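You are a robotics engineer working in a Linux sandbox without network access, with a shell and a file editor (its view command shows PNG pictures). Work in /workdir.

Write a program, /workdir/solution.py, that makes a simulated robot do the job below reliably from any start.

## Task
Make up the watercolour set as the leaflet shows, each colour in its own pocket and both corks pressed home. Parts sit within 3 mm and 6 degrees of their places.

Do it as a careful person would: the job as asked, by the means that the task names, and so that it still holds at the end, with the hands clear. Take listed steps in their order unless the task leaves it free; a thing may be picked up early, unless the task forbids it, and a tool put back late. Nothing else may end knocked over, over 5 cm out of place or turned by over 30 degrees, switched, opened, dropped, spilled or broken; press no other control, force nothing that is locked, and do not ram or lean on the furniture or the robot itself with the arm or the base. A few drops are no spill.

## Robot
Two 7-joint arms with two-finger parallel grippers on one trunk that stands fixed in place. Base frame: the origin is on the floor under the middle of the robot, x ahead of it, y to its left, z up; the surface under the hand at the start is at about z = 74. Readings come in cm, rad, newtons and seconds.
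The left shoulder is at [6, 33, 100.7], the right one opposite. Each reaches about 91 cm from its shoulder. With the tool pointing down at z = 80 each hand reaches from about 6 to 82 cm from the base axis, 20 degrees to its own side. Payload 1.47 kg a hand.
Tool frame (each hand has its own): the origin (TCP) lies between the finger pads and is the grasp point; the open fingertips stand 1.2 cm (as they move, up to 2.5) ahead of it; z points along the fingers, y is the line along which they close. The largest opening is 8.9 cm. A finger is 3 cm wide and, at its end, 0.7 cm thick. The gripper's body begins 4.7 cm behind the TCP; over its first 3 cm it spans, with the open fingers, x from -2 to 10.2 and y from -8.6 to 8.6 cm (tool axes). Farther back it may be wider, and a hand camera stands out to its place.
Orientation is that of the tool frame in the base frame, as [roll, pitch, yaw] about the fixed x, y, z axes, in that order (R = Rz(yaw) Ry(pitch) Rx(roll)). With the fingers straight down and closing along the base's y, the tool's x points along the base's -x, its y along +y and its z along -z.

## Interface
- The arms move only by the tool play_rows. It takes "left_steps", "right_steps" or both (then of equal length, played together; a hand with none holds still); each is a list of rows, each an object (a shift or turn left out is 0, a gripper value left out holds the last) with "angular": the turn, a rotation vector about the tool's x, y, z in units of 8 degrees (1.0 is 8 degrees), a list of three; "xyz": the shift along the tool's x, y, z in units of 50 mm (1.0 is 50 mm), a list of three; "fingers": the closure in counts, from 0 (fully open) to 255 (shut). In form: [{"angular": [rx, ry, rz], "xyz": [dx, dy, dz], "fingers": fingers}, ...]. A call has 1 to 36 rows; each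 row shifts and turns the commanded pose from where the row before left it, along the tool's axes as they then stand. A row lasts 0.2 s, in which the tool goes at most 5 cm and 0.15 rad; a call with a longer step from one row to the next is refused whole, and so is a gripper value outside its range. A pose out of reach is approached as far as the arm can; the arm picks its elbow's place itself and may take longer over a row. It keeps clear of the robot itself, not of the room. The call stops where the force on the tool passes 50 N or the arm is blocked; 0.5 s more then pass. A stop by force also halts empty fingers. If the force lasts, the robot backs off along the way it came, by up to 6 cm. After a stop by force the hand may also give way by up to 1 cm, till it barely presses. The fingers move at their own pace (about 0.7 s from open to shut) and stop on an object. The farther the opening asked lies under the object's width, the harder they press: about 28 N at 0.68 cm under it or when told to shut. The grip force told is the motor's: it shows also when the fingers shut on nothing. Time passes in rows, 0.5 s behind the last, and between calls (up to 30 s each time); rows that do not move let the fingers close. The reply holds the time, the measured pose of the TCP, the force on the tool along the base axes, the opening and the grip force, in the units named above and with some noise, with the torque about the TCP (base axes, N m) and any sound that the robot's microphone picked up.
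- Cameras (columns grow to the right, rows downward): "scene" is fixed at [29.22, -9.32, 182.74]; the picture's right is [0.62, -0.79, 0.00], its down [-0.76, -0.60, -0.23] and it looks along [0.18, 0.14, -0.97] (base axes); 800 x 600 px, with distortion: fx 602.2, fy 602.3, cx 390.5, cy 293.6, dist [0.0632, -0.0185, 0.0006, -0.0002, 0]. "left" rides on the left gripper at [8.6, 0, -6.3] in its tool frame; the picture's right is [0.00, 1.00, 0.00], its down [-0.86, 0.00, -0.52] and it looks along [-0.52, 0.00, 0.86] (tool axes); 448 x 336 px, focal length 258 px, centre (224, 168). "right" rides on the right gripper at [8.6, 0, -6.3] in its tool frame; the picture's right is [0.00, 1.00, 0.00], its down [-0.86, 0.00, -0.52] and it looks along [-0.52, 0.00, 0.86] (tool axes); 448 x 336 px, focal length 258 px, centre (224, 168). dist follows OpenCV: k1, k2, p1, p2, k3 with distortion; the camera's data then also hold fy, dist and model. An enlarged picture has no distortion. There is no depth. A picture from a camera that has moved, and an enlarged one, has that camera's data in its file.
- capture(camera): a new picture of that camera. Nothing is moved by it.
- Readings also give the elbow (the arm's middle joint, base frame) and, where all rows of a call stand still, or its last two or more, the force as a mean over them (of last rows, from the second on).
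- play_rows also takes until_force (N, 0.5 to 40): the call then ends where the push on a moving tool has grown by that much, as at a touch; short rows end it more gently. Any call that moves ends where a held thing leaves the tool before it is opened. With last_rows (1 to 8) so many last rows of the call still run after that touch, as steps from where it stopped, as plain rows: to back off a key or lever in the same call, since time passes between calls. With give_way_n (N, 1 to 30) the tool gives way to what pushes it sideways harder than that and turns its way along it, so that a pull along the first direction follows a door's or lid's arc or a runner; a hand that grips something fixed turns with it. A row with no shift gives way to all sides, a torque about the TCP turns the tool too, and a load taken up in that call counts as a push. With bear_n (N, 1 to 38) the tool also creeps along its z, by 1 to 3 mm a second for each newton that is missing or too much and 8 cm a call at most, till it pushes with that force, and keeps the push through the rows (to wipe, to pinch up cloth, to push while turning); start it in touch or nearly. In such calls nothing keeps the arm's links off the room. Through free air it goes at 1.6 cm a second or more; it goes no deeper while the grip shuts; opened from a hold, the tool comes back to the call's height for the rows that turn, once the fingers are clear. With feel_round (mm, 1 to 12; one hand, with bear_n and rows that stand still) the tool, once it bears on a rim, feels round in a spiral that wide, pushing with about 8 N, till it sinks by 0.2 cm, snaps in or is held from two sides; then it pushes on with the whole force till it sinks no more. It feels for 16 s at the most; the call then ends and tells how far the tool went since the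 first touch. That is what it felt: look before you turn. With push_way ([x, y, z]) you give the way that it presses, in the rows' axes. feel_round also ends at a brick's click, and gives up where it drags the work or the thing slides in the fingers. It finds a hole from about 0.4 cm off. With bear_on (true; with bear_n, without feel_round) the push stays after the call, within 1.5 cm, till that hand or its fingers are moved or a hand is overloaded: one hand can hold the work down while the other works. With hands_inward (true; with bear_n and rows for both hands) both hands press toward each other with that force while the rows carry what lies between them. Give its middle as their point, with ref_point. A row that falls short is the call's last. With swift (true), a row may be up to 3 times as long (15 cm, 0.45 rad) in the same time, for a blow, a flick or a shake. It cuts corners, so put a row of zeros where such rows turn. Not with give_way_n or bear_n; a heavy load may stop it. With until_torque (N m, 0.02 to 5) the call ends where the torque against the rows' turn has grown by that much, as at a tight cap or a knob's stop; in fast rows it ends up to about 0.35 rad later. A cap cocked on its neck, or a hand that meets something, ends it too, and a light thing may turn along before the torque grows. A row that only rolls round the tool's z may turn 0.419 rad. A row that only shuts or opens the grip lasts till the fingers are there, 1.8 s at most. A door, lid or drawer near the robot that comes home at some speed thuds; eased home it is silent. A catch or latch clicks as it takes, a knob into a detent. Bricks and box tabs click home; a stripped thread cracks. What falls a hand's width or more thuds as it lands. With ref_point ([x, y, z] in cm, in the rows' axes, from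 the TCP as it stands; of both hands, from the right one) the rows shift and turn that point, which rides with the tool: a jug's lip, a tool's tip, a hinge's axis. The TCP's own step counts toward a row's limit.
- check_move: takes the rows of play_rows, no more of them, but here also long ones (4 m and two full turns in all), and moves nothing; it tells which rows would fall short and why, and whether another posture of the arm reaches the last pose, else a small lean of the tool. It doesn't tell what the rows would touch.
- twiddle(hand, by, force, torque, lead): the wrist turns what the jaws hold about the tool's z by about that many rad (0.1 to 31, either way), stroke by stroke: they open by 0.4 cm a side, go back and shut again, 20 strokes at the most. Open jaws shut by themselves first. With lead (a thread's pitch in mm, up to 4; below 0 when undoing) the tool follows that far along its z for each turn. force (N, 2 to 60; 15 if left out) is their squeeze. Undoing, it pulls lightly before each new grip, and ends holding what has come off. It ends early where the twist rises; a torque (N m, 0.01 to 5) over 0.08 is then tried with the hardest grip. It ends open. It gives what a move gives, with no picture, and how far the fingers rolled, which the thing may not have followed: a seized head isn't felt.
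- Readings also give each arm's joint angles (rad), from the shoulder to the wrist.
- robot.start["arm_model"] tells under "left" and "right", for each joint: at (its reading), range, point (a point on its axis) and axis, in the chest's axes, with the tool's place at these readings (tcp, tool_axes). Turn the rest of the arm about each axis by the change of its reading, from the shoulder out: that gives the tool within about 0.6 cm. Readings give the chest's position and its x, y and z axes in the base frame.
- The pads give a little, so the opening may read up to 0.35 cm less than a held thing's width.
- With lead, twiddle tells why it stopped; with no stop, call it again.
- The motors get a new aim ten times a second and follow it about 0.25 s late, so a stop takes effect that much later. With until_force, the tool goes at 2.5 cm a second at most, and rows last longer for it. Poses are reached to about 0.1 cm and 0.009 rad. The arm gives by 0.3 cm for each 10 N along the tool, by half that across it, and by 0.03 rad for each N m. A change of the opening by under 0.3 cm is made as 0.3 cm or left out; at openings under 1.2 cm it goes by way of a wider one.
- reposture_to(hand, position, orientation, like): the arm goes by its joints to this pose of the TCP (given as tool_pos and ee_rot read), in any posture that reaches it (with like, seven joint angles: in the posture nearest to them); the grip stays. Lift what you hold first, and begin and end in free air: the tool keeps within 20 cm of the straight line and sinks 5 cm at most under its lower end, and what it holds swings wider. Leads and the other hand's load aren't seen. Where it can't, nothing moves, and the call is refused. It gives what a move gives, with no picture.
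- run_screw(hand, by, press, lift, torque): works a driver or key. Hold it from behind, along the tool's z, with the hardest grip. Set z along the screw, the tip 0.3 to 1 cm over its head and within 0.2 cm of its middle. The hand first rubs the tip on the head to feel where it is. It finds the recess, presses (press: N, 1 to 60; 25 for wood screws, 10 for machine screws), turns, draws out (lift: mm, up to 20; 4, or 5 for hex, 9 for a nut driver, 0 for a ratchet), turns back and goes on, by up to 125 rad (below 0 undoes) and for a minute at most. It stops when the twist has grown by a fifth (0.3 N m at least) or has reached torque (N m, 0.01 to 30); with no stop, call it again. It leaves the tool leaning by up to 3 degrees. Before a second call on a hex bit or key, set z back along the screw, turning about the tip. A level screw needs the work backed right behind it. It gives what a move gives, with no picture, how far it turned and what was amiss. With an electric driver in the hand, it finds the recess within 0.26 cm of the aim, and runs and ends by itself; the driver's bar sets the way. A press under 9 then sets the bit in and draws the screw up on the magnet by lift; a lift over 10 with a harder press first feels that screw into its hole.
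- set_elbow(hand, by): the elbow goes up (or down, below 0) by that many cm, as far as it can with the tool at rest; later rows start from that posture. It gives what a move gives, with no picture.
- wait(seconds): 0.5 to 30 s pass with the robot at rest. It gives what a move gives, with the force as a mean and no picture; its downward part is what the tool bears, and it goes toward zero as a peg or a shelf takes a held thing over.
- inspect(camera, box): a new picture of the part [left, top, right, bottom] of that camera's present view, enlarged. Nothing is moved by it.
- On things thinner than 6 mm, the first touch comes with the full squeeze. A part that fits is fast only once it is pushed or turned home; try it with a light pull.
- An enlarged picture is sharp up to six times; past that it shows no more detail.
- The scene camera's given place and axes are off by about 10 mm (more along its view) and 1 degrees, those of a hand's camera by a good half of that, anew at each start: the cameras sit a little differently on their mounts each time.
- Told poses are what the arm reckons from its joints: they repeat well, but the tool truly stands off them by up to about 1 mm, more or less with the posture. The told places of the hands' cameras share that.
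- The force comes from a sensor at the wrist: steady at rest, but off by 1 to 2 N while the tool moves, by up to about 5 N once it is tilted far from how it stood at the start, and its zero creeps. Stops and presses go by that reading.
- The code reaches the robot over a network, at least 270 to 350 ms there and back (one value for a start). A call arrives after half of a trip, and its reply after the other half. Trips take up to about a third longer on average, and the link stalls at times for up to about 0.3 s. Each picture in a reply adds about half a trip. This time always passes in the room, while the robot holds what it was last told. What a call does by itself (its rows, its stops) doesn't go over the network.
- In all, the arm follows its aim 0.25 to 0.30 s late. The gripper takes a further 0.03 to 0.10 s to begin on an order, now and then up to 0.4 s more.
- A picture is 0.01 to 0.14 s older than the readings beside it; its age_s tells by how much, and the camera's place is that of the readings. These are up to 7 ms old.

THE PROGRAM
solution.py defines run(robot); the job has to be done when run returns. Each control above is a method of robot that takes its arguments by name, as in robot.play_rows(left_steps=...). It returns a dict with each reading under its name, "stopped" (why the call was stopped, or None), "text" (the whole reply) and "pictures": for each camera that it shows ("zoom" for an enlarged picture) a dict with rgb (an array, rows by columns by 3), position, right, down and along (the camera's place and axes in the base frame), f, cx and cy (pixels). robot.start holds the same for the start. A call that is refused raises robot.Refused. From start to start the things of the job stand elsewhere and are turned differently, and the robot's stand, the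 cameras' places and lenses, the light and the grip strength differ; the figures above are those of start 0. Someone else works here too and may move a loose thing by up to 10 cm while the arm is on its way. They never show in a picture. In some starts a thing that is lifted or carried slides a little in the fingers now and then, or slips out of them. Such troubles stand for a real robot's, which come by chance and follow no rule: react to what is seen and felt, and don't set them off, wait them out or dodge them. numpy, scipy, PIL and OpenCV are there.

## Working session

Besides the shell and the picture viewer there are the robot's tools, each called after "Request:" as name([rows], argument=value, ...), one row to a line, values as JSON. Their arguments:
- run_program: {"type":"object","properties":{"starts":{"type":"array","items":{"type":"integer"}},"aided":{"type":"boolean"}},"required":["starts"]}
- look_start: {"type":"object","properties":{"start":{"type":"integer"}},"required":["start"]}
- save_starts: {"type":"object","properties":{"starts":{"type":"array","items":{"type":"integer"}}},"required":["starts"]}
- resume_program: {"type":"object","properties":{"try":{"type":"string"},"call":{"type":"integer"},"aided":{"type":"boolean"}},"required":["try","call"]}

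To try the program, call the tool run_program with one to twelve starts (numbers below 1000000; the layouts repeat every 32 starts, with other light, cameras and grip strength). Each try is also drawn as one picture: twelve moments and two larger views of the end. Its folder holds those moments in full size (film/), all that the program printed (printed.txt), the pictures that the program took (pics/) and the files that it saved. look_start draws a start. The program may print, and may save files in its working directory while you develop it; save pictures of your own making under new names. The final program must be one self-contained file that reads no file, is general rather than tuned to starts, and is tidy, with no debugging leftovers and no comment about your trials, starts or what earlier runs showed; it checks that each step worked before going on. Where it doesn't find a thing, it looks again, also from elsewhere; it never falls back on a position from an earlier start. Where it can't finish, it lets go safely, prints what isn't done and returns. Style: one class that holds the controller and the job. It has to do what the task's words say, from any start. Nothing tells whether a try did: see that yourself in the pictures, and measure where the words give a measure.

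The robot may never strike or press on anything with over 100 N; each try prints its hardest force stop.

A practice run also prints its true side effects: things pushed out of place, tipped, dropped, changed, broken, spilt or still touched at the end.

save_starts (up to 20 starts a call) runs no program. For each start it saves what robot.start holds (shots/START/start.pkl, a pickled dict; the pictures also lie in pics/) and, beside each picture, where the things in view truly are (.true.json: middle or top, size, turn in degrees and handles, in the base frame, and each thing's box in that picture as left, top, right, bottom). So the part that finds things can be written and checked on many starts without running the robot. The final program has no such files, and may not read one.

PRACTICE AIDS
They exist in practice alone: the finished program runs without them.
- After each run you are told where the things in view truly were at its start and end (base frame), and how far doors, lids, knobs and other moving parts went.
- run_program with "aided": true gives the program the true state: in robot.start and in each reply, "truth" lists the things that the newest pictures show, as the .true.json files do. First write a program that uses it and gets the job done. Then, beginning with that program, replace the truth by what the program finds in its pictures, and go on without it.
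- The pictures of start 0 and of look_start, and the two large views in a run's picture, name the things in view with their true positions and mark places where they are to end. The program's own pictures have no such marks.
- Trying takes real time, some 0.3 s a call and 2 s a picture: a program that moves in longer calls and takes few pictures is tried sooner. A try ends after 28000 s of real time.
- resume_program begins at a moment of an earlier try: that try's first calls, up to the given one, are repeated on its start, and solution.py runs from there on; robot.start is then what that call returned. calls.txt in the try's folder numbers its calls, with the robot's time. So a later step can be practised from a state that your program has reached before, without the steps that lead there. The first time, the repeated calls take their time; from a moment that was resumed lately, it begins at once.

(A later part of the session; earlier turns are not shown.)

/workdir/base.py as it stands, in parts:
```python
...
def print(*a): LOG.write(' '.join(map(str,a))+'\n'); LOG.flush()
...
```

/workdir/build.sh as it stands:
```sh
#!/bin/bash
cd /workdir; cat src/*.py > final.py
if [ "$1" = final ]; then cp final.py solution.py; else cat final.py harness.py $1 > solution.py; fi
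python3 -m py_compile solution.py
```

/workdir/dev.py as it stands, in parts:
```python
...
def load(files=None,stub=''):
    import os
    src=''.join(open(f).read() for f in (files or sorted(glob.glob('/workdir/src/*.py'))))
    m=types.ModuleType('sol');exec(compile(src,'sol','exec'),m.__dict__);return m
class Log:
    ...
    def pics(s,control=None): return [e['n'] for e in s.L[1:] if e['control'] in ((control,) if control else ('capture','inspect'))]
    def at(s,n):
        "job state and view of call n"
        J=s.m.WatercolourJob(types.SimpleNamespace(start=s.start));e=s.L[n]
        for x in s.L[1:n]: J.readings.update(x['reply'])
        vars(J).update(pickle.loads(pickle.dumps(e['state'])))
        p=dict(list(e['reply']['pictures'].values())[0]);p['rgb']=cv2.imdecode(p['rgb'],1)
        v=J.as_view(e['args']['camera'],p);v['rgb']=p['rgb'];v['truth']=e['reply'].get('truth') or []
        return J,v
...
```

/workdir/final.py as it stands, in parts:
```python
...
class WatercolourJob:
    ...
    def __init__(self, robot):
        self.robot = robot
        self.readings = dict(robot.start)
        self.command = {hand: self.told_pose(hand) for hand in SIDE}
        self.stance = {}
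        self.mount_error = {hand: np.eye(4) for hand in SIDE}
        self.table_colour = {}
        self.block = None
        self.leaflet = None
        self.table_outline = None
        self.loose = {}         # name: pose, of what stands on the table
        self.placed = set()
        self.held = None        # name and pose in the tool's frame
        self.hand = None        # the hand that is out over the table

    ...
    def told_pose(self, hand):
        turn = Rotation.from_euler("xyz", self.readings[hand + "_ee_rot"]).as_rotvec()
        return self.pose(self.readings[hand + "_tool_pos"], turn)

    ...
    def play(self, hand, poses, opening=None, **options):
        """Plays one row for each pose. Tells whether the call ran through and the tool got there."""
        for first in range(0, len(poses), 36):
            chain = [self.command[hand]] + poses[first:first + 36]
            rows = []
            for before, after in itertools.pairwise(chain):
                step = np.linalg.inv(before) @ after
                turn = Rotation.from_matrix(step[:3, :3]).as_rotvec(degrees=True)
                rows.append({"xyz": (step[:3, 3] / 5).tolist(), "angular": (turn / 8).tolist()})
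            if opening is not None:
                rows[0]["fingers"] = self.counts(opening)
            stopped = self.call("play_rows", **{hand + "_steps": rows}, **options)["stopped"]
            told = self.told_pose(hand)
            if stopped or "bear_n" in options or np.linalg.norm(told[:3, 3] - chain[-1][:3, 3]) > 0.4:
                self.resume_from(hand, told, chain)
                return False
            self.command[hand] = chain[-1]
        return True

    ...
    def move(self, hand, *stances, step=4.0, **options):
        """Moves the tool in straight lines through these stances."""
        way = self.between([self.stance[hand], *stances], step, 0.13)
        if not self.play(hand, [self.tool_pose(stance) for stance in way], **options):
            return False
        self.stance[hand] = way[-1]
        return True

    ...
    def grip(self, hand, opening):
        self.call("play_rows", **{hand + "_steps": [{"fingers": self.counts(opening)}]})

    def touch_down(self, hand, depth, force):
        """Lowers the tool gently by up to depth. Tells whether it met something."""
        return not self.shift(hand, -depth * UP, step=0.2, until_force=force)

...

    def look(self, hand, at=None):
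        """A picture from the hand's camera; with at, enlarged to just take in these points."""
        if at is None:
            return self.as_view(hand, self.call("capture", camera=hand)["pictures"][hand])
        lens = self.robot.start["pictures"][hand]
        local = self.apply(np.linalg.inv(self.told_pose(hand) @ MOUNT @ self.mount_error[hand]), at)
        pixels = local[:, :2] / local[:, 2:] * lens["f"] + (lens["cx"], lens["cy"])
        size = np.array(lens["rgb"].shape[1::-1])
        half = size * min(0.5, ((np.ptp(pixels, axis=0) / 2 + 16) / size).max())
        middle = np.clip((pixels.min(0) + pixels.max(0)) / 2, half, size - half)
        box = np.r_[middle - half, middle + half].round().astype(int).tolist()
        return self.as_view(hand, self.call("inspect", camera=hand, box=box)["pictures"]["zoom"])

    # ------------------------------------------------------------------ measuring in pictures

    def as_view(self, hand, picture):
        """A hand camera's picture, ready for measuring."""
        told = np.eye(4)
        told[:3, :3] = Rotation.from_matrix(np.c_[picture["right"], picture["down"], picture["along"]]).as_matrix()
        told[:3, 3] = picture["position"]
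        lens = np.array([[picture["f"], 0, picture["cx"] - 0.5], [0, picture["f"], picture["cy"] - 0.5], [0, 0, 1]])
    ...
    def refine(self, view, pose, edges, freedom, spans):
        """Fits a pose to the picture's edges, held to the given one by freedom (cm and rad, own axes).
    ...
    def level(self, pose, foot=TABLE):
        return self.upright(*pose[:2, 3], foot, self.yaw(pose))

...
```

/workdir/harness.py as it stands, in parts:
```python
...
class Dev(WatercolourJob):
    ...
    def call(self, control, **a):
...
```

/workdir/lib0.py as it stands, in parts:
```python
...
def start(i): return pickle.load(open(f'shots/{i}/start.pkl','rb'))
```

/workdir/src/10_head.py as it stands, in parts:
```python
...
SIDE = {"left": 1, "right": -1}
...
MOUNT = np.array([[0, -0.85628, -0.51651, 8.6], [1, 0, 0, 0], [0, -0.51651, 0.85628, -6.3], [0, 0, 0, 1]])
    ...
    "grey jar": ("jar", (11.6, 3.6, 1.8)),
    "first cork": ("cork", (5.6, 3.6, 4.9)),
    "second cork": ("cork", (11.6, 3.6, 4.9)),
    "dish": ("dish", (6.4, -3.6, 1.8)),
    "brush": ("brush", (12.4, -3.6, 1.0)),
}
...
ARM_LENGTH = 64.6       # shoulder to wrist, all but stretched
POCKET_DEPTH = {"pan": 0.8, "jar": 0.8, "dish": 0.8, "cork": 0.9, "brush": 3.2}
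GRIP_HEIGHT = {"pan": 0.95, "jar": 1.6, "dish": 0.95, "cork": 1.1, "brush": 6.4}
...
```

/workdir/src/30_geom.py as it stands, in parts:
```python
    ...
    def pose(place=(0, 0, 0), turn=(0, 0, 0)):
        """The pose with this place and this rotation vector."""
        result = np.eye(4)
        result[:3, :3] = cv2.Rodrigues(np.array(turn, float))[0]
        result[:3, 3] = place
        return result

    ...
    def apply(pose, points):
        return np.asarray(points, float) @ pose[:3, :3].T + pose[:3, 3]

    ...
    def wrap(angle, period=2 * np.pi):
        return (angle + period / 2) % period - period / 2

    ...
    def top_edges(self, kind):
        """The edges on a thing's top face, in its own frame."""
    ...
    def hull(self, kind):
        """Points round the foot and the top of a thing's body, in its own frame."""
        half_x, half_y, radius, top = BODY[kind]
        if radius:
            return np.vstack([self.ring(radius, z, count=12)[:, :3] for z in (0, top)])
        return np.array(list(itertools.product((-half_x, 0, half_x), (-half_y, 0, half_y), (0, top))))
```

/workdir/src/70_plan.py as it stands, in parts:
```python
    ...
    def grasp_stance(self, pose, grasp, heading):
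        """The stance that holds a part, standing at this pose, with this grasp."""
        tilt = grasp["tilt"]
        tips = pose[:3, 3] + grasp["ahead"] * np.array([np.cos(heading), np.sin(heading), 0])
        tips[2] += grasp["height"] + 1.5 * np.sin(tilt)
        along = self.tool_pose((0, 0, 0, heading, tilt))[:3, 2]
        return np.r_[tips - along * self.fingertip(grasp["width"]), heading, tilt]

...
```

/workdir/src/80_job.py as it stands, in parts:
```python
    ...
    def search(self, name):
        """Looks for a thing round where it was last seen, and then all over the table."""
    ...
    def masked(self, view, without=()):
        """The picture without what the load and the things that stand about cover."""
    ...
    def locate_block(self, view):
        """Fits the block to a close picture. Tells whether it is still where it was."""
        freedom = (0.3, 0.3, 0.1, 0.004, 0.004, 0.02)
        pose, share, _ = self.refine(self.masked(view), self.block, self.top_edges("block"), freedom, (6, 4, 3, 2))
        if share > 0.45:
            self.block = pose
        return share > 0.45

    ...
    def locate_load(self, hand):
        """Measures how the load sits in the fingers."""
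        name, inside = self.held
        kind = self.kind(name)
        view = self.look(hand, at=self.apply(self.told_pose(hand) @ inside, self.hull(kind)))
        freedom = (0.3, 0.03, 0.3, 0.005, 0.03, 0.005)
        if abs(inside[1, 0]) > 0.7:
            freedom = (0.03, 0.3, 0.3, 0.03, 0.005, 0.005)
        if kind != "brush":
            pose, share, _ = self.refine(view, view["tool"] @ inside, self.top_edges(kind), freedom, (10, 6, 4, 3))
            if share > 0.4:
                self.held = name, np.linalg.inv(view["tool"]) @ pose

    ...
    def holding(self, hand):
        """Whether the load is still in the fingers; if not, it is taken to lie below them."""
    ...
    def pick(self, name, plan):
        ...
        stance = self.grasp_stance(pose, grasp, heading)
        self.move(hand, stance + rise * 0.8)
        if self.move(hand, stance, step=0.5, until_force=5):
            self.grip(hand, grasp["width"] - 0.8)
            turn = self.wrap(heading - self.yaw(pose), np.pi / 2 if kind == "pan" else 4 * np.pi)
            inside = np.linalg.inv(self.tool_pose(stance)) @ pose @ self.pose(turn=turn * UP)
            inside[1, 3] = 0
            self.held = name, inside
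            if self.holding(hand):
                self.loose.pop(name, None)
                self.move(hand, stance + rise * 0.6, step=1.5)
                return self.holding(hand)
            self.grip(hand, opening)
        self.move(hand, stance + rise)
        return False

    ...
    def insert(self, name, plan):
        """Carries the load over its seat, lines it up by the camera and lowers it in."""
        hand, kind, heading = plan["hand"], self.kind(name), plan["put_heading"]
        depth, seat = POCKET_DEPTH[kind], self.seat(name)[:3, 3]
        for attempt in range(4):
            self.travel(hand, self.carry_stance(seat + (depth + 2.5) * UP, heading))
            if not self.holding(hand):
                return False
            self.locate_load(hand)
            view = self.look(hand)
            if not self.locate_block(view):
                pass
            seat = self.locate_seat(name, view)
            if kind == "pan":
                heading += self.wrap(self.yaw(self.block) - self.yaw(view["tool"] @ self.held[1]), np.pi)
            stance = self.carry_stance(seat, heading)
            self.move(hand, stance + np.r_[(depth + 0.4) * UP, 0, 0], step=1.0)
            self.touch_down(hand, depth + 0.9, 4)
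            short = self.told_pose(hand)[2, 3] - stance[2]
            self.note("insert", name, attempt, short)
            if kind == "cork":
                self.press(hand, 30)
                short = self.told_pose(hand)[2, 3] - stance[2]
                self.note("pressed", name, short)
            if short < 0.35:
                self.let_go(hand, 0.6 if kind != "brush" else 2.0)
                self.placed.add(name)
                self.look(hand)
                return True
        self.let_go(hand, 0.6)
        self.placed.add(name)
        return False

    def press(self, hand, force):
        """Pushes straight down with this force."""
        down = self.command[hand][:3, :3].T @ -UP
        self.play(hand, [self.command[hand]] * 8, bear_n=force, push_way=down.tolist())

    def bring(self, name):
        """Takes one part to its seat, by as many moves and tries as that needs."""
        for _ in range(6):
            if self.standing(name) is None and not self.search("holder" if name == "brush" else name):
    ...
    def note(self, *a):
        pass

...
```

View /tmp/s.png

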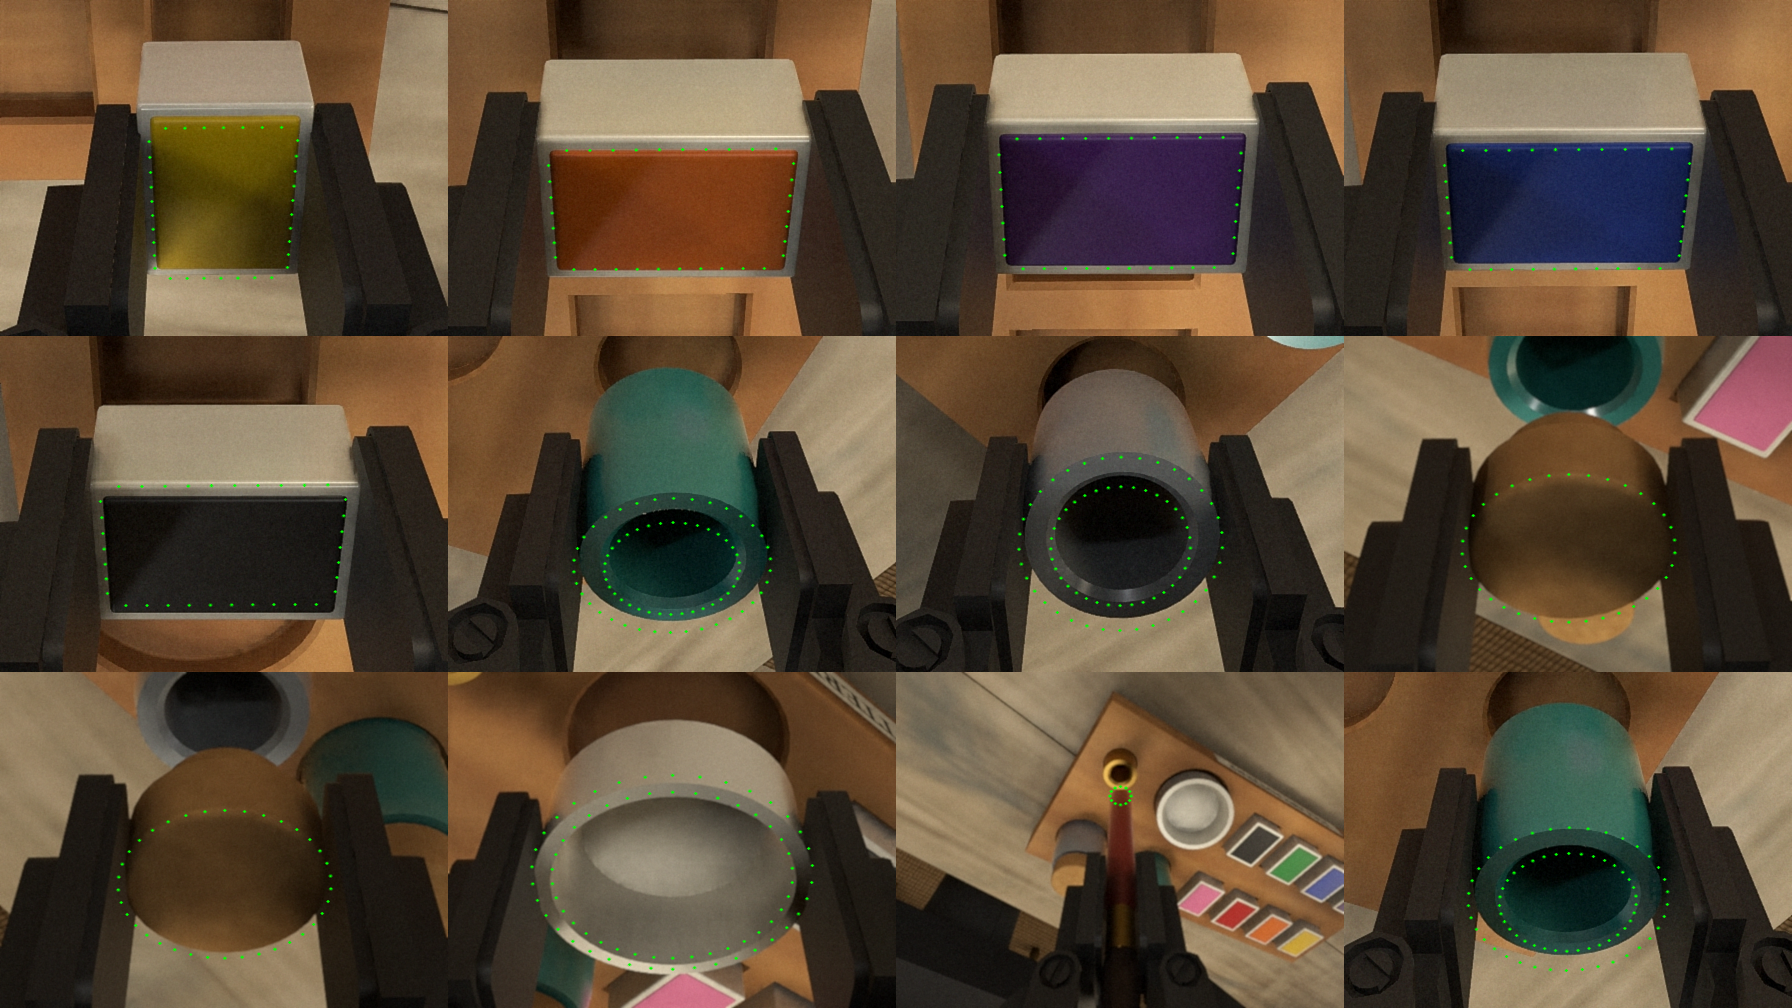

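View /tmp/s2.png

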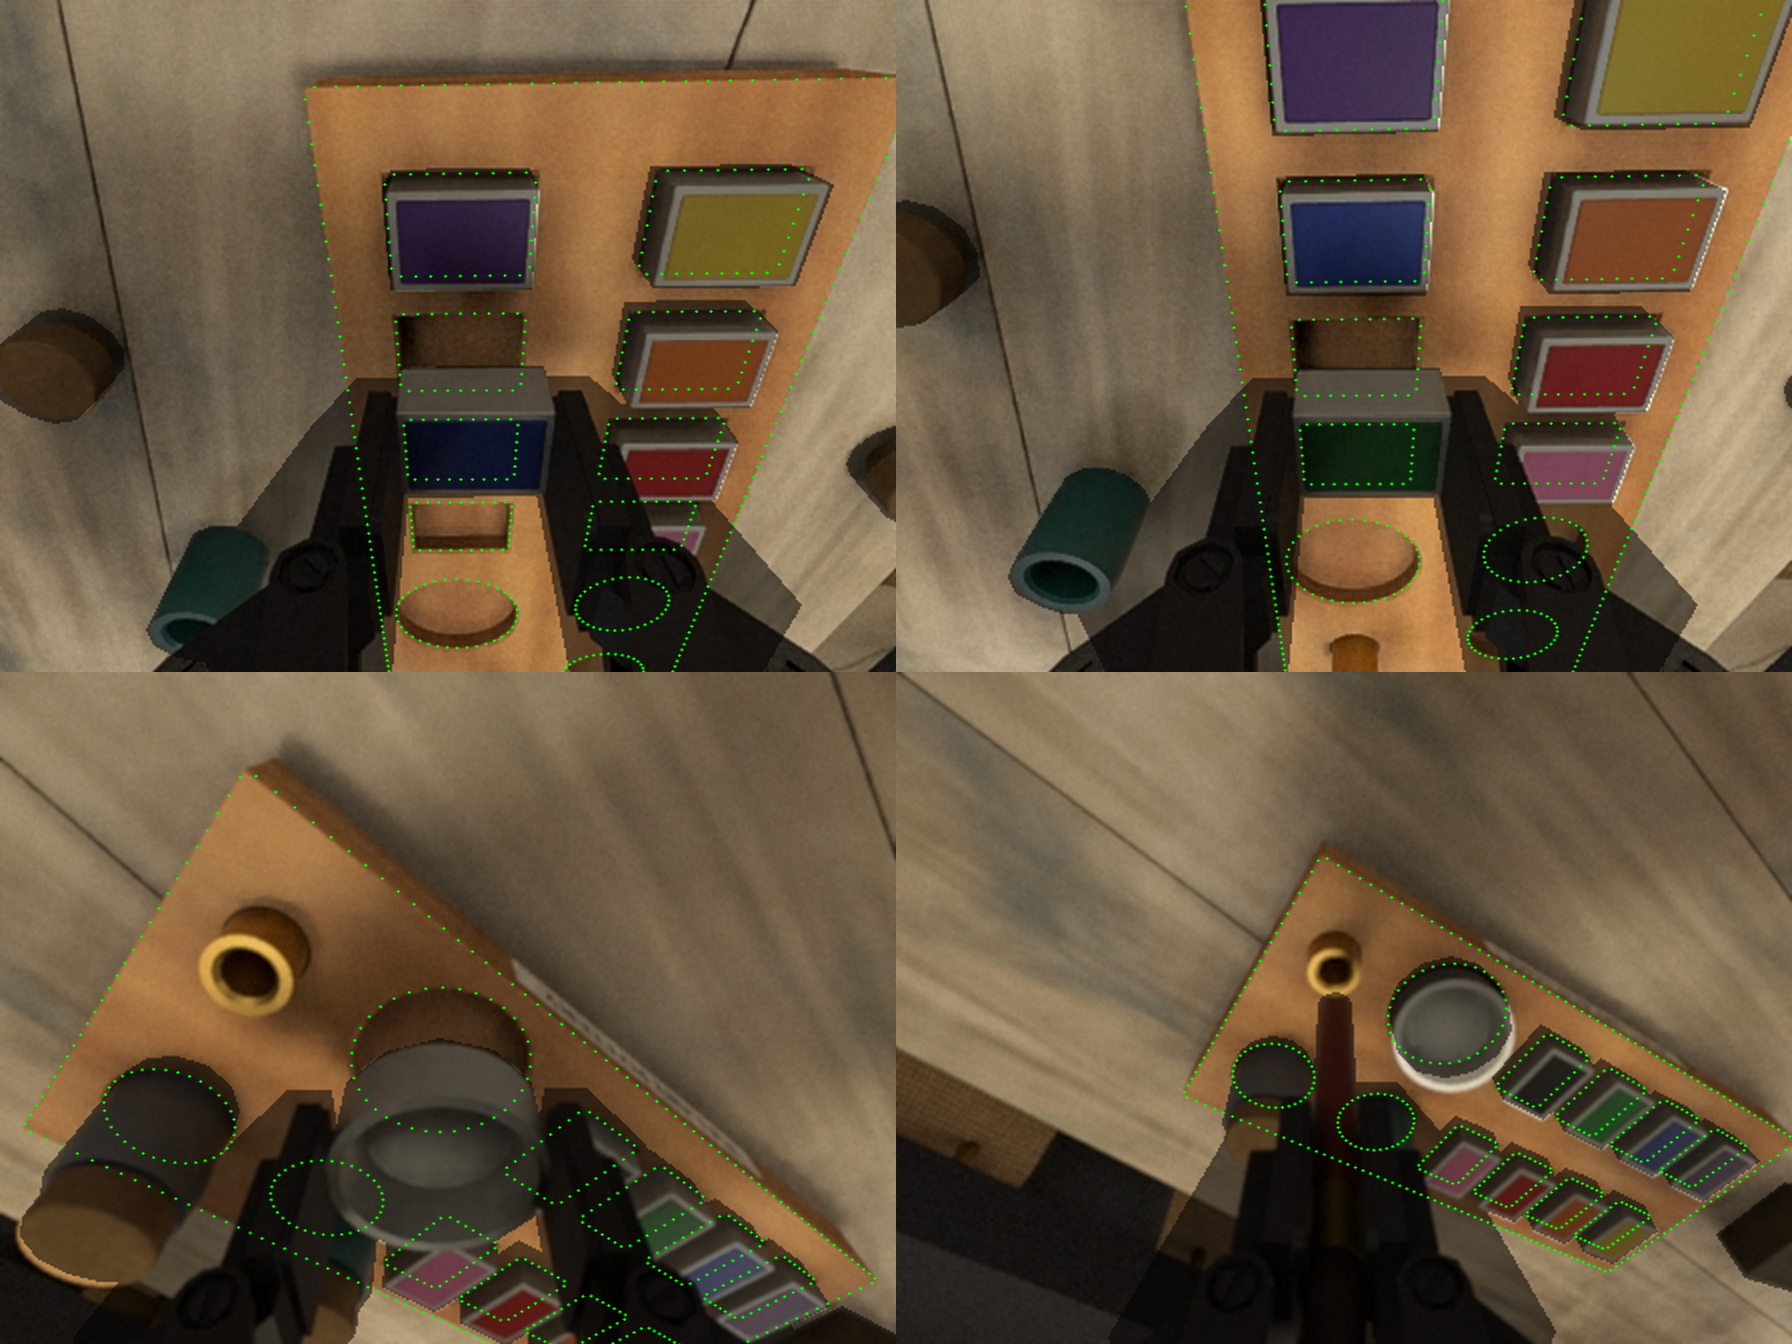

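```bash
cd /workdir; cat > t8.py <<'E'
from dev import *
from scipy.spatial.transform import Rotation as R
import sys
G=Log(sys.argv[1])
for n in G.pics('capture'):
    if n<44 or n>230: continue
    J,v=G.at(n);h=v['hand'];c=J.command[h];t=v['tool']
    print(n,h[0],J.held and J.held[0],c[:3,3],'dp',(t-c)[:3,3],'told',(J.told_pose(h)-c)[:3,3],'dr',R.from_matrix(t[:3,:3]@c[:3,:3].T).as_rotvec()*100)
print(G.L[125]['reply']['text']);print(G.L[253]['reply']['text'])
E
python3 t8.py 009_start0
```

```text
44 l None [45.33  5.02 93.39] dp [-0.22  0.04 -0.1 ] told [-0.07 -0.07  0.  ] dr [ 0.15 -0.04 -0.51]
46 l None [68.92  8.63 82.44] dp [-0.12  0.04 -0.02] told [-0.01 -0.06 -0.01] dr [0.19 0.34 0.17]
53 l yellow pan [ 49.19 -18.48  82.54] dp [-0.21  0.06  0.02] told [-0.1  -0.04  0.04] dr [-0.04 -0.09 -0.21]
58 l None [ 49.21 -18.54  84.32] dp [-0.11  0.11 -0.06] told [0.02 0.01 0.06] dr [-0.26  0.25 -0.8 ]
60 l None [68.5  20.61 82.38] dp [-0.01  0.04 -0.13] told [ 0.14 -0.03  0.02] dr [-0.06 -0.07  0.08]
67 l orange pan [ 48.61 -14.58  82.36] dp [-0.08  0.16 -0.08] told [-0.01  0.04 -0.03] dr [ 0.13  0.08 -0.68]
72 l None [ 48.58 -14.51  84.12] dp [-0.14  0.14 -0.06] told [ 0.    0.08 -0.01] dr [ 0.39  0.09 -0.6 ]
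74 l None [48.27 22.89 82.38] dp [-0.05  0.17 -0.12] told [ 0.05  0.07 -0.01] dr [ 0.43  0.26 -0.43]
81 l red pan [ 47.86 -10.54  82.36] dp [-0.14  0.16 -0.01] told [0.02 0.06 0.08] dr [ 0.25 -0.34 -0.01]
86 l None [ 47.91 -10.63  84.19] dp [-0.14  0.12 -0.02] told [0.02 0.08 0.02] dr [ 0.06 -0.35 -0.04]
88 l None [54.92 38.43 82.38] dp [-0.06  0.08 -0.07] told [ 0.05  0.03 -0.03] dr [ 0.36  0.05 -0.68]
95 l pink pan [47.18 -6.68 82.4 ] dp [-0.09  0.09  0.03] told [-0.03  0.04  0.08] dr [ 0.33 -0.28 -0.27]
100 l None [47.24 -6.63 84.27] dp [-0.18  0.03 -0.08] told [ 0.    0.01 -0.01] dr [-0.3  -0.02 -0.64]
102 l None [37.34 21.54 82.52] dp [-0.12  0.09 -0.14] told [-0.05  0.01 -0.13] dr [ 0.43  0.04 -0.4 ]
109 l purple pan [ 55.92 -17.31  82.55] dp [-0.16  0.08 -0.09] told [-0.07 -0.05 -0.08] dr [ 0.17 -0.19 -0.28]
114 l None [ 55.95 -17.1   84.22] dp [-0.26  0.07 -0.06] told [-0.18 -0.01  0.  ] dr [ 0.19 -0.03  0.03]
116 l None [35.56  0.21 82.38] dp [-0.29  0.09 -0.04] told [-0.23  0.02 -0.04] dr [ 0.08 -0.03 -0.25]
123 l blue pan [ 55.22 -13.35  82.37] dp [-0.24  0.12 -0.02] told [-0.12  0.05  0.02] dr [ 0.61  0.17 -0.15]
128 l blue pan [ 55.22 -13.25  82.39] dp [-0.2   0.05 -0.07] told [-0.11 -0.04 -0.01] dr [ 0.29 -0.18 -0.44]
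133 l blue pan [ 55.22 -13.26  82.4 ] dp [-0.23 -0.03 -0.08] told [-0.13 -0.11 -0.  ] dr [ 0.27  0.05 -0.17]
138 l blue pan [ 55.22 -13.26  82.37] dp [-0.29  0.02  0.  ] told [-0.2  -0.06  0.1 ] dr [0.31 0.04 0.18]
144 l None [56.78 15.51 82.38] dp [-0.18 -0.02 -0.09] told [-0.06 -0.07 -0.07] dr [-0.06 -0.11 -0.25]
151 l green pan [54.55 -9.4  82.32] dp [-0.25  0.02 -0.03] told [-0.12 -0.05  0.02] dr [ 0.09  0.07 -0.58]
156 l green pan [54.53 -9.31 82.34] dp [-0.28  0.09 -0.04] told [-0.17 -0.01  0.04] dr [ 0.44  0.14 -0.29]
161 l green pan [54.53 -9.34 82.32] dp [-0.22  0.02 -0.06] told [-0.12 -0.1  -0.02] dr [ 0.43  0.1  -0.03]
166 l green pan [54.55 -9.32 82.33] dp [-0.26  0.15  0.01] told [-0.16  0.06  0.08] dr [ 0.1  -0.06 -0.33]
172 l None [63.57 34.42 82.38] dp [-0.14  0.15 -0.09] told [0.03 0.05 0.  ] dr [-0.14  0.41 -0.36]
179 l black pan [53.86 -5.42 82.29] dp [-0.2   0.22 -0.01] told [-0.1   0.11 -0.01] dr [ 0.39  0.07 -0.12]
184 l black pan [53.81 -5.14 81.96] dp [-0.05  0.12 -0.11] told [ 0.07  0.03 -0.06] dr [ 0.08  0.08 -0.35]
189 l black pan [53.83 -5.23 82.03] dp [-0.1   0.13 -0.11] told [-0.02  0.06 -0.07] dr [-0.07 -0.08 -0.81]
194 l black pan [53.91 -5.58 82.23] dp [-0.1   0.09 -0.07] told [-0.03  0.03 -0.02] dr [ 0.51 -0.12 -0.58]
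200 l None [63.84  1.11 83.01] dp [-0.15  0.23  0.08] told [0.01 0.02 0.26] dr [ 0.22  0.37 -0.43]
207 l teal jar [46.1  -1.47 83.06] dp [-0.1   0.3   0.13] told [-0.01  0.25  0.16] dr [ 0.32  0.   -0.54]
212 l teal jar [46.   -1.46 82.97] dp [-0.12  0.2  -0.03] told [-0.01  0.12  0.02] dr [-0.    0.18 -0.52]
217 l teal jar [46.   -1.44 82.97] dp [-0.13  0.14 -0.  ] told [-0.01  0.06  0.07] dr [ 0.    0.19 -0.52]
222 l teal jar [45.98 -1.39 82.85] dp [-0.14  0.08 -0.07] told [-0.04 -0.   -0.01] dr [ 0.19  0.12 -0.61]
228 l None [ 39.96 -30.76  83.27] dp [-0.28  0.11  0.01] told [-0.23 -0.01  0.07] dr [ 0.02  0.45 -0.34]
t: 256.0
left_tool_pos: [55.19, -13.23, 79.93]
left_ee_rot: [-3.136, -0.005, -1.4]
left_contact_force: [2.4, -0.1, 1.0]
left_moment: [0.01, 0.0, 0.01]
left_opening: 3.6
left_grasp_force: 27.3
left_joint angles: [0.211, 1.183, 1.047, 1.138, -0.984, 1.3, -0.236]
left_elbow: [32.5, 22.69, 109.3]
right_tool_pos: [49.98, -47.97, 107.96]
right_ee_rot: [3.142, -0.001, 0.002]
right_contact_force: [0.0, 0.3, 0.3]
right_moment: [-0.03, -0.02, 0.0]
right_opening: 8.88
right_grasp_force: 0.1
right_joint angles: [-1.834, 0.475, 1.819, 1.751, -0.459, 1.522, 0.035]
right_elbow: [7.7, -46.1, 127.39]
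left joints allow a turn about the tool's z of: [2.793, -3.491]
chest position: [-0.01, -0.01, 100.69]
chest axes: [[1.0, 0.0, 0.0], [0.0, 1.0, 0.0], [0.0, 0.0, 1.0]]
stopped in row 6 (left hand): the force on the tool changed by as much as was asked; the commanded pose now lies on the row's line, as far along as the tool got
t: 454.9
left_tool_pos: [50.06, 48.03, 107.97]
left_ee_rot: [3.141, -0.002, -0.003]
left_contact_force: [0.4, -0.2, 0.5]
left_mean force: [0.41, -0.02, 0.37]
left_moment: [0.05, 0.09, 0.0]
left_opening: 4.46
left_grasp_force: 0.0
left_joint angles: [-1.716, 0.682, 1.864, 1.726, -0.651, 1.63, 0.176]
left_elbow: [8.5, 50.9, 124.39]
right_tool_pos: [46.38, -1.32, 82.32]
right_ee_rot: [3.135, -0.005, 0.667]
right_contact_force: [-5.7, -8.5, 28.6]
right_mean force: [-5.09, -7.48, 23.86]
right_moment: [-0.23, 0.12, 0.01]
right_opening: 3.17
right_grasp_force: 27.4
right_joint angles: [-0.333, 0.674, 1.117, 2.007, -0.768, 0.953, 0.518]
right_elbow: [26.51, -35.09, 122.2]
right joints allow a turn about the tool's z of: [2.967, -3.84]
chest position: [-0.06, -0.03, 100.69]
chest axes: [[1.0, 0.0, 0.0006], [0.0, 1.0, 0.0002], [-0.0006, -0.0002, 1.0]]
```

```bash
cd /workdir; cat > ed.py <<'E'
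def sub(f,a,b,n=1):
    import glob
    f=glob.glob(f'/workdir/src/{f}*.py')[0] if not f.endswith('.py') else f
    s=open(f).read(); assert s.count(a)>=1,(f,a); assert s.count(a)==n,(f,a,s.count(a)); open(f,'w').write(s.replace(a,b))
def rep(name,new):
    "replace a method by name"
    import glob,re
    for f in glob.glob('/workdir/src/*.py'):
        s=open(f).read()
        m=re.search(r'(    @staticmethod\n)?    def '+name+r'\(.*?(?=\n    (def |@|# ---)|\Z)',s,re.S)
        if m:
            t=s[:m.start()]+(new.strip('\n')+'\n' if new else '')+s[m.end()+(0 if new else 1):]
            open(f,'w').write(t);return
    raise KeyError(name)
E
python3 - <<'E'
from ed import *
sub('10','"brush": ("brush", (12.4, -3.6, 1.0))','"brush": ("brush", (12.45, -3.6, 1.8))')
sub('10','"cork": 0.9, "brush": 3.2}','"cork": 0.8, "brush": 2.4}')
sub('10','(5.6, 3.6, 4.9)','(5.6, 3.6, 5.0)');sub('10','(11.6, 3.6, 4.9)','(11.6, 3.6, 5.0)')
sub('20','        self.command = {','        self.bias = {hand: np.zeros(3) for hand in SIDE}   # the camera\'s reckoning less the arm\'s\n        self.command = {')
sub('40','self.pose(self.readings[hand + "_tool_pos"], turn)','self.pose(self.readings[hand + "_tool_pos"] + self.bias[hand], turn)')
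rep('resume_from','''
    def resume_from(self, hand, told, chain, on_line):
        """After a call that ended early, takes the commanded pose to be where the tool got."""
        place, way = told[:3, 3], (chain[-1] - chain[0])[:3, 3]
        if on_line:
            place = chain[0][:3, 3] + way * ((place - chain[0][:3, 3]) @ way) / (way @ way)
        if np.linalg.norm(chain[0][:3, :3] - chain[-1][:3, :3]) < 0.001:
            self.stance[hand] = np.r_[place, self.stance[hand][3:]]
            self.command[hand] = self.pose(place - chain[0][:3, 3]) @ chain[0]
        else:
            outward = self.outward(hand, place)
            heading = outward + self.wrap(np.arctan2(told[0, 1], -told[1, 1]) - outward)
            self.stance[hand], self.command[hand] = np.r_[place, heading, np.arcsin(told[2, 0])], told
''')
sub('40','self.resume_from(hand, told, chain)','self.resume_from(hand, told, chain, "until_force" in options and "as was asked" in str(stopped))')
rep('look','''
    def look(self, hand, at=None):
        """A picture from the hand's camera; with at, enlarged to just take in these points."""
        if at is None:
            view = self.as_view(hand, self.call("capture", camera=hand)["pictures"][hand])
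            self.bias[hand] += 0.3 * (view["tool"] - self.told_pose(hand))[:3, 3]
            off = (view["tool"] - self.command[hand])[:3, 3]
            off -= 0.6 * np.clip(off, -0.08, 0.08)
            self.command[hand] = self.pose(off) @ self.command[hand]
            self.stance[hand] = self.stance[hand] + np.r_[off, 0, 0]
            return view
        lens = self.robot.start["pictures"][hand]
        local = self.apply(np.linalg.inv(self.told_pose(hand) @ MOUNT @ self.mount_error[hand]), at)
        pixels = local[:, :2] / local[:, 2:] * lens["f"] + (lens["cx"], lens["cy"])
        size = np.array(lens["rgb"].shape[1::-1])
        half = size * min(0.5, ((np.ptp(pixels, axis=0) / 2 + 16) / size).max())
        middle = np.clip((pixels.min(0) + pixels.max(0)) / 2, half, size - half)
        box = np.r_[middle - half, middle + half].round().astype(int).tolist()
        return self.as_view(hand, self.call("inspect", camera=hand, box=box)["pictures"]["zoom"])
''')
sub('80','self.refine(self.masked(view), self.block, self.top_edges("block"), freedom, (6, 4, 3, 2))','self.refine(self.masked(view), self.level(self.block), self.top_edges("block"), freedom, (6, 4, 3, 2))')
sub('80','''            if self.holding(hand):
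                self.loose.pop''','''            self.look(hand, at=self.apply(self.told_pose(hand) @ inside, self.hull(kind)))  # DEV
            if self.holding(hand):
                self.loose.pop''')
sub('80','''            if share > 0.4:
                self.held''','''            if False:
                self.held''')
sub('80','self.touch_down(hand, depth + 0.9, 4)','self.touch_down(hand, depth + 0.9, 3)')
sub('40','step=0.2, until_force=force','step=0.12, until_force=force')
sub('80','''                self.placed.add(name)
                self.look(hand)
''','''                self.placed.add(name)
                self.look(hand)
                if kind == "cork":  # DEV
                    st = self.stance[hand].copy()
                    self.grip(hand, 0)
                    self.move(hand, self.grasp_stance(self.pose(seat), dict(tilt=st[4], ahead=0, height=2.6, width=0), st[3]))
                    self.touch_down(hand, 1.5, 3)
                    self.note("touch", self.told_pose(hand))
                    for f in (15, 38):
                        self.press(hand, f)
                        self.note("press", self.told_pose(hand), self.readings[hand + "_mean force"])
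                    self.move(hand, st)
                    self.grip(hand, 8.9)
                    self.look(hand)
''')
sub('80','for attempt in range(4):','for attempt in range(2):')
E
grep -n "stopped" -r runs/009_start0/calls.txt | head -2; python3 -c "
import pickle;L=pickle.load(open('runs/009_start0/log.pkl','rb'));print(L[125]['reply']['stopped']);print(L[253]['reply'].keys())"; ./build.sh
```

```text
stopped in row 6 (left hand): the force on the tool changed by as much as was asked; the commanded pose now lies on the row's line, as far along as the tool got
dict_keys(['stopped', 'text', 't', 'left_tool_pos', 'left_ee_rot', 'left_contact_force', 'left_mean force', 'left_moment', 'left_opening', 'left_grasp_force', 'left_joint angles', 'left_elbow', 'right_tool_pos', 'right_ee_rot', 'right_contact_force', 'right_mean force', 'right_moment', 'right_opening', 'right_grasp_force', 'right_joint angles', 'right_elbow', "right joints allow a turn about the tool's z of", 'chest position', 'chest axes', 'truth', 'pictures'])
```

Request:
run_program(starts=[1,2,3,17], aided=true)

```text
start 1: the program ran to its end; ended at 564 s after 300 calls; force stops 0; side effects: none; picture: runs/010_start1/film.png
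truly, at the start (base frame, cm): beech paint block middle [72.3, 24.3, 76.1], turned -93.0 degrees; yellow paint pan middle [47.3, 49.2, 74.9], turned 24.0 degrees; orange paint pan middle [42.8, 18.5, 74.9], turned -174.0 degrees; red paint pan middle [57.8, 18.1, 74.9], turned 149.0 degrees; pink paint pan middle [48.0, 38.8, 74.9], turned 112.0 degrees; purple paint pan middle [42.8, -11.3, 74.9], turned -71.0 degrees; blue paint pan middle [44.0, 8.3, 74.9], turned -109.0 degrees; green paint pan middle [41.5, 28.0, 74.9], turned 30.0 degrees; black paint pan middle [49.8, 27.5, 74.9], turned 41.0 degrees; teal water jar middle [50.1, -16.6, 76.0], turned -173.0 degrees; grey water jar middle [71.6, -15.9, 76.0], turned -44.0 degrees; mixing dish middle [48.1, -27.1, 74.9], turned -83.0 degrees; wash brush middle [60.3, -24.3, 80.9], turned -88.0 degrees; cork stopper middle [52.3, 7.4, 75.0], turned -126.0 degrees; cork stopper middle [56.5, -6.8, 75.0], turned -53.0 degrees; drilled brush block middle [60.3, -24.3, 75.5], turned -88.0 degrees
truly, at the end (base frame, cm): beech paint block middle [72.3, 24.2, 76.1], turned -93.0 degrees; yellow paint pan middle [76.3, 35.7, 76.7], turned 87.0 degrees; orange paint pan middle [76.2, 31.6, 76.7], turned -93.0 degrees; red paint pan middle [76.0, 27.6, 76.7], turned 86.0 degrees; pink paint pan middle [75.7, 23.6, 76.7], turned 87.0 degrees; purple paint pan middle [69.6, 36.0, 76.7], turned -93.0 degrees; blue paint pan middle [69.4, 32.0, 76.7], turned 88.0 degrees; green paint pan middle [69.2, 28.0, 76.7], turned -93.0 degrees; black paint pan middle [68.9, 24.0, 76.7], turned -93.0 degrees; teal water jar middle [75.7, 18.5, 77.8], turned -123.0 degrees; grey water jar middle [75.4, 12.5, 77.8], turned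 27.0 degrees; mixing dish middle [68.4, 18.1, 76.7], turned -57.0 degrees; wash brush middle [68.1, 12.0, 82.1], turned -61.0 degrees; cork stopper middle [75.4, 12.5, 80.0], turned -116.0 degrees; cork stopper middle [75.7, 18.5, 80.0], turned -23.0 degrees; drilled brush block middle [60.3, -24.3, 75.5], turned -88.0 degrees

start 2: the program ran to its end; ended at 553 s after 314 calls; force stops 0; side effects: none; picture: runs/010_start2/film.png
truly, at the start (base frame, cm): beech paint block middle [57.4, 4.3, 76.1], turned -176.0 degrees; yellow paint pan middle [45.4, 34.6, 74.9], turned -104.0 degrees; orange paint pan middle [63.8, 18.1, 74.9], turned -67.0 degrees; red paint pan middle [63.5, 30.2, 74.9], turned 151.0 degrees; pink paint pan middle [46.5, 21.3, 74.9], turned 9.0 degrees; purple paint pan middle [49.2, -9.5, 74.9], turned 57.0 degrees; blue paint pan middle [60.3, 37.8, 74.9], turned 113.0 degrees; green paint pan middle [40.9, 18.6, 74.9], turned 28.0 degrees; black paint pan middle [46.6, 48.4, 74.9], turned 173.0 degrees; teal water jar middle [52.5, -16.6, 76.0], turned 16.0 degrees; grey water jar middle [40.9, -15.2, 76.0], turned -135.0 degrees; mixing dish middle [61.7, -9.2, 74.9], turned -80.0 degrees; wash brush middle [61.0, -22.5, 80.9], turned -122.0 degrees; cork stopper middle [47.9, -45.4, 75.0], turned 131.0 degrees; cork stopper middle [70.0, -42.1, 75.0], turned -157.0 degrees; drilled brush block middle [61.0, -22.5, 75.5], turned -122.0 degrees
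truly, at the end (base frame, cm): beech paint block middle [57.4, 4.4, 76.1], turned -176.0 degrees; yellow paint pan middle [69.2, 1.7, 76.7], turned -176.0 degrees; orange paint pan middle [65.2, 1.5, 76.7], turned 4.0 degrees; red paint pan middle [61.3, 1.2, 76.7], turned -176.0 degrees; pink paint pan middle [57.3, 1.0, 76.7], turned 4.0 degrees; purple paint pan middle [68.7, 8.5, 76.7], turned 3.0 degrees; blue paint pan middle [64.8, 8.3, 76.7], turned -176.0 degrees; green paint pan middle [60.8, 8.0, 76.7], turned 4.0 degrees; black paint pan middle [56.8, 7.7, 76.7], turned -176.0 degrees; teal water jar middle [52.1, 0.4, 77.8], turned 56.0 degrees; grey water jar middle [46.1, 0.0, 77.8], turned -119.0 degrees; mixing dish middle [50.8, 7.5, 77.0], turned -45.0 degrees; wash brush middle [44.8, 7.1, 82.1], turned -87.0 degrees; cork stopper middle [46.1, 0.0, 80.0], turned -171.0 degrees; cork stopper middle [52.1, 0.4, 80.0], turned -115.0 degrees; drilled brush block middle [61.0, -22.5, 75.5], turned -122.0 degrees

start 3: the program ran to its end; ended at 541 s after 305 calls; force stops 0; side effects: none; picture: runs/010_start3/film.png
truly, at the start (base frame, cm): beech paint block middle [46.9, -7.3, 76.1], turned -94.0 degrees; yellow paint pan middle [58.1, 39.5, 74.9], turned -65.0 degrees; orange paint pan middle [62.3, 2.1, 74.9], turned 164.0 degrees; red paint pan middle [60.5, 18.0, 74.9], turned 165.0 degrees; pink paint pan middle [42.5, 16.7, 74.9], turned -26.0 degrees; purple paint pan middle [74.0, 22.1, 74.9], turned -54.0 degrees; blue paint pan middle [54.8, 18.1, 74.9], turned -80.0 degrees; green paint pan middle [73.5, 5.3, 74.9], turned 135.0 degrees; black paint pan middle [47.9, 26.7, 74.9], turned 34.0 degrees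; teal water jar middle [52.0, -46.8, 76.0], turned 17.0 degrees; grey water jar middle [75.0, -13.6, 76.0], turned 141.0 degrees; mixing dish middle [71.9, -44.8, 74.9], turned -166.0 degrees; wash brush middle [68.9, -28.8, 80.9], turned -86.0 degrees; cork stopper middle [45.2, -27.4, 75.0], turned 79.0 degrees; cork stopper middle [54.8, -29.8, 75.0], turned 45.0 degrees; drilled brush block middle [68.9, -28.8, 75.5], turned -86.0 degrees
truly, at the end (base frame, cm): beech paint block middle [46.9, -7.3, 76.1], turned -94.0 degrees; yellow paint pan middle [51.1, 4.0, 76.7], turned -94.0 degrees; orange paint pan middle [50.9, 0.0, 76.7], turned 86.0 degrees; red paint pan middle [50.6, -4.0, 76.7], turned 86.0 degrees; pink paint pan middle [50.3, -8.0, 76.7], turned -95.0 degrees; purple paint pan middle [44.4, 4.5, 76.7], turned -94.0 degrees; blue paint pan middle [44.1, 0.5, 76.7], turned -95.0 degrees; green paint pan middle [43.8, -3.5, 76.7], turned 86.0 degrees; black paint pan middle [43.5, -7.4, 76.7], turned -94.0 degrees; teal water jar middle [50.2, -13.1, 77.8], turned 88.0 degrees; grey water jar middle [49.7, -19.1, 77.8], turned 173.0 degrees; mixing dish middle [42.9, -13.4, 76.7], turned -114.0 degrees; wash brush middle [42.5, -19.4, 82.1], turned -70.0 degrees; cork stopper middle [49.7, -19.1, 80.0], turned 75.0 degrees; cork stopper middle [50.2, -13.1, 80.0], turned 69.0 degrees; drilled brush block middle [68.9, -28.8, 75.5], turned -87.0 degrees

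start 17: the program ran to its end; ended at 538 s after 307 calls; force stops 0; side effects: none; picture: runs/010_start17/film.png
truly, at the start (base frame, cm): beech paint block middle [61.9, -13.6, 76.1], turned -96.0 degrees; yellow paint pan middle [53.6, 9.1, 74.9], turned -110.0 degrees; orange paint pan middle [66.5, 14.6, 74.9], turned 145.0 degrees; red paint pan middle [39.3, 18.4, 74.9], turned -109.0 degrees; pink paint pan middle [44.1, 28.3, 74.9], turned 9.0 degrees; purple paint pan middle [45.5, 0.4, 74.9], turned -159.0 degrees; blue paint pan middle [52.9, 22.2, 74.9], turned 163.0 degrees; green paint pan middle [59.0, 20.1, 74.9], turned 32.0 degrees; black paint pan middle [43.2, 34.6, 74.9], turned -164.0 degrees; teal water jar middle [48.2, -25.5, 76.0], turned 169.0 degrees; grey water jar middle [46.6, -14.7, 76.0], turned -72.0 degrees; mixing dish middle [38.3, -36.6, 74.9], turned 16.0 degrees; wash brush middle [52.1, -36.7, 80.9], turned -121.0 degrees; cork stopper middle [41.2, -49.9, 75.0], turned -55.0 degrees; cork stopper middle [67.0, -38.3, 75.0], turned 178.0 degrees; drilled brush block middle [52.1, -36.7, 75.5], turned -121.0 degrees
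truly, at the end (base frame, cm): beech paint block middle [62.0, -13.6, 76.1], turned -96.0 degrees; yellow paint pan middle [66.6, -2.5, 76.7], turned -96.0 degrees; orange paint pan middle [66.2, -6.5, 76.7], turned 84.0 degrees; red paint pan middle [65.7, -10.4, 76.7], turned -96.0 degrees; pink paint pan middle [65.3, -14.4, 76.7], turned 84.0 degrees; purple paint pan middle [59.9, -1.7, 76.7], turned -96.0 degrees; blue paint pan middle [59.4, -5.7, 77.1], turned 83.0 degrees; green paint pan middle [58.9, -9.7, 76.7], turned -96.0 degrees; black paint pan middle [58.5, -13.6, 76.7], turned 84.0 degrees; grey water jar middle [64.3, -25.5, 77.8], turned -48.0 degrees; mixing dish middle [57.7, -19.6, 76.7], turned 52.0 degrees; wash brush middle [57.1, -25.5, 82.1], turned -108.0 degrees; cork stopper middle [64.3, -25.5, 80.0], turned -21.0 degrees; drilled brush block middle [52.1, -36.7, 75.5], turned -121.0 degrees
```

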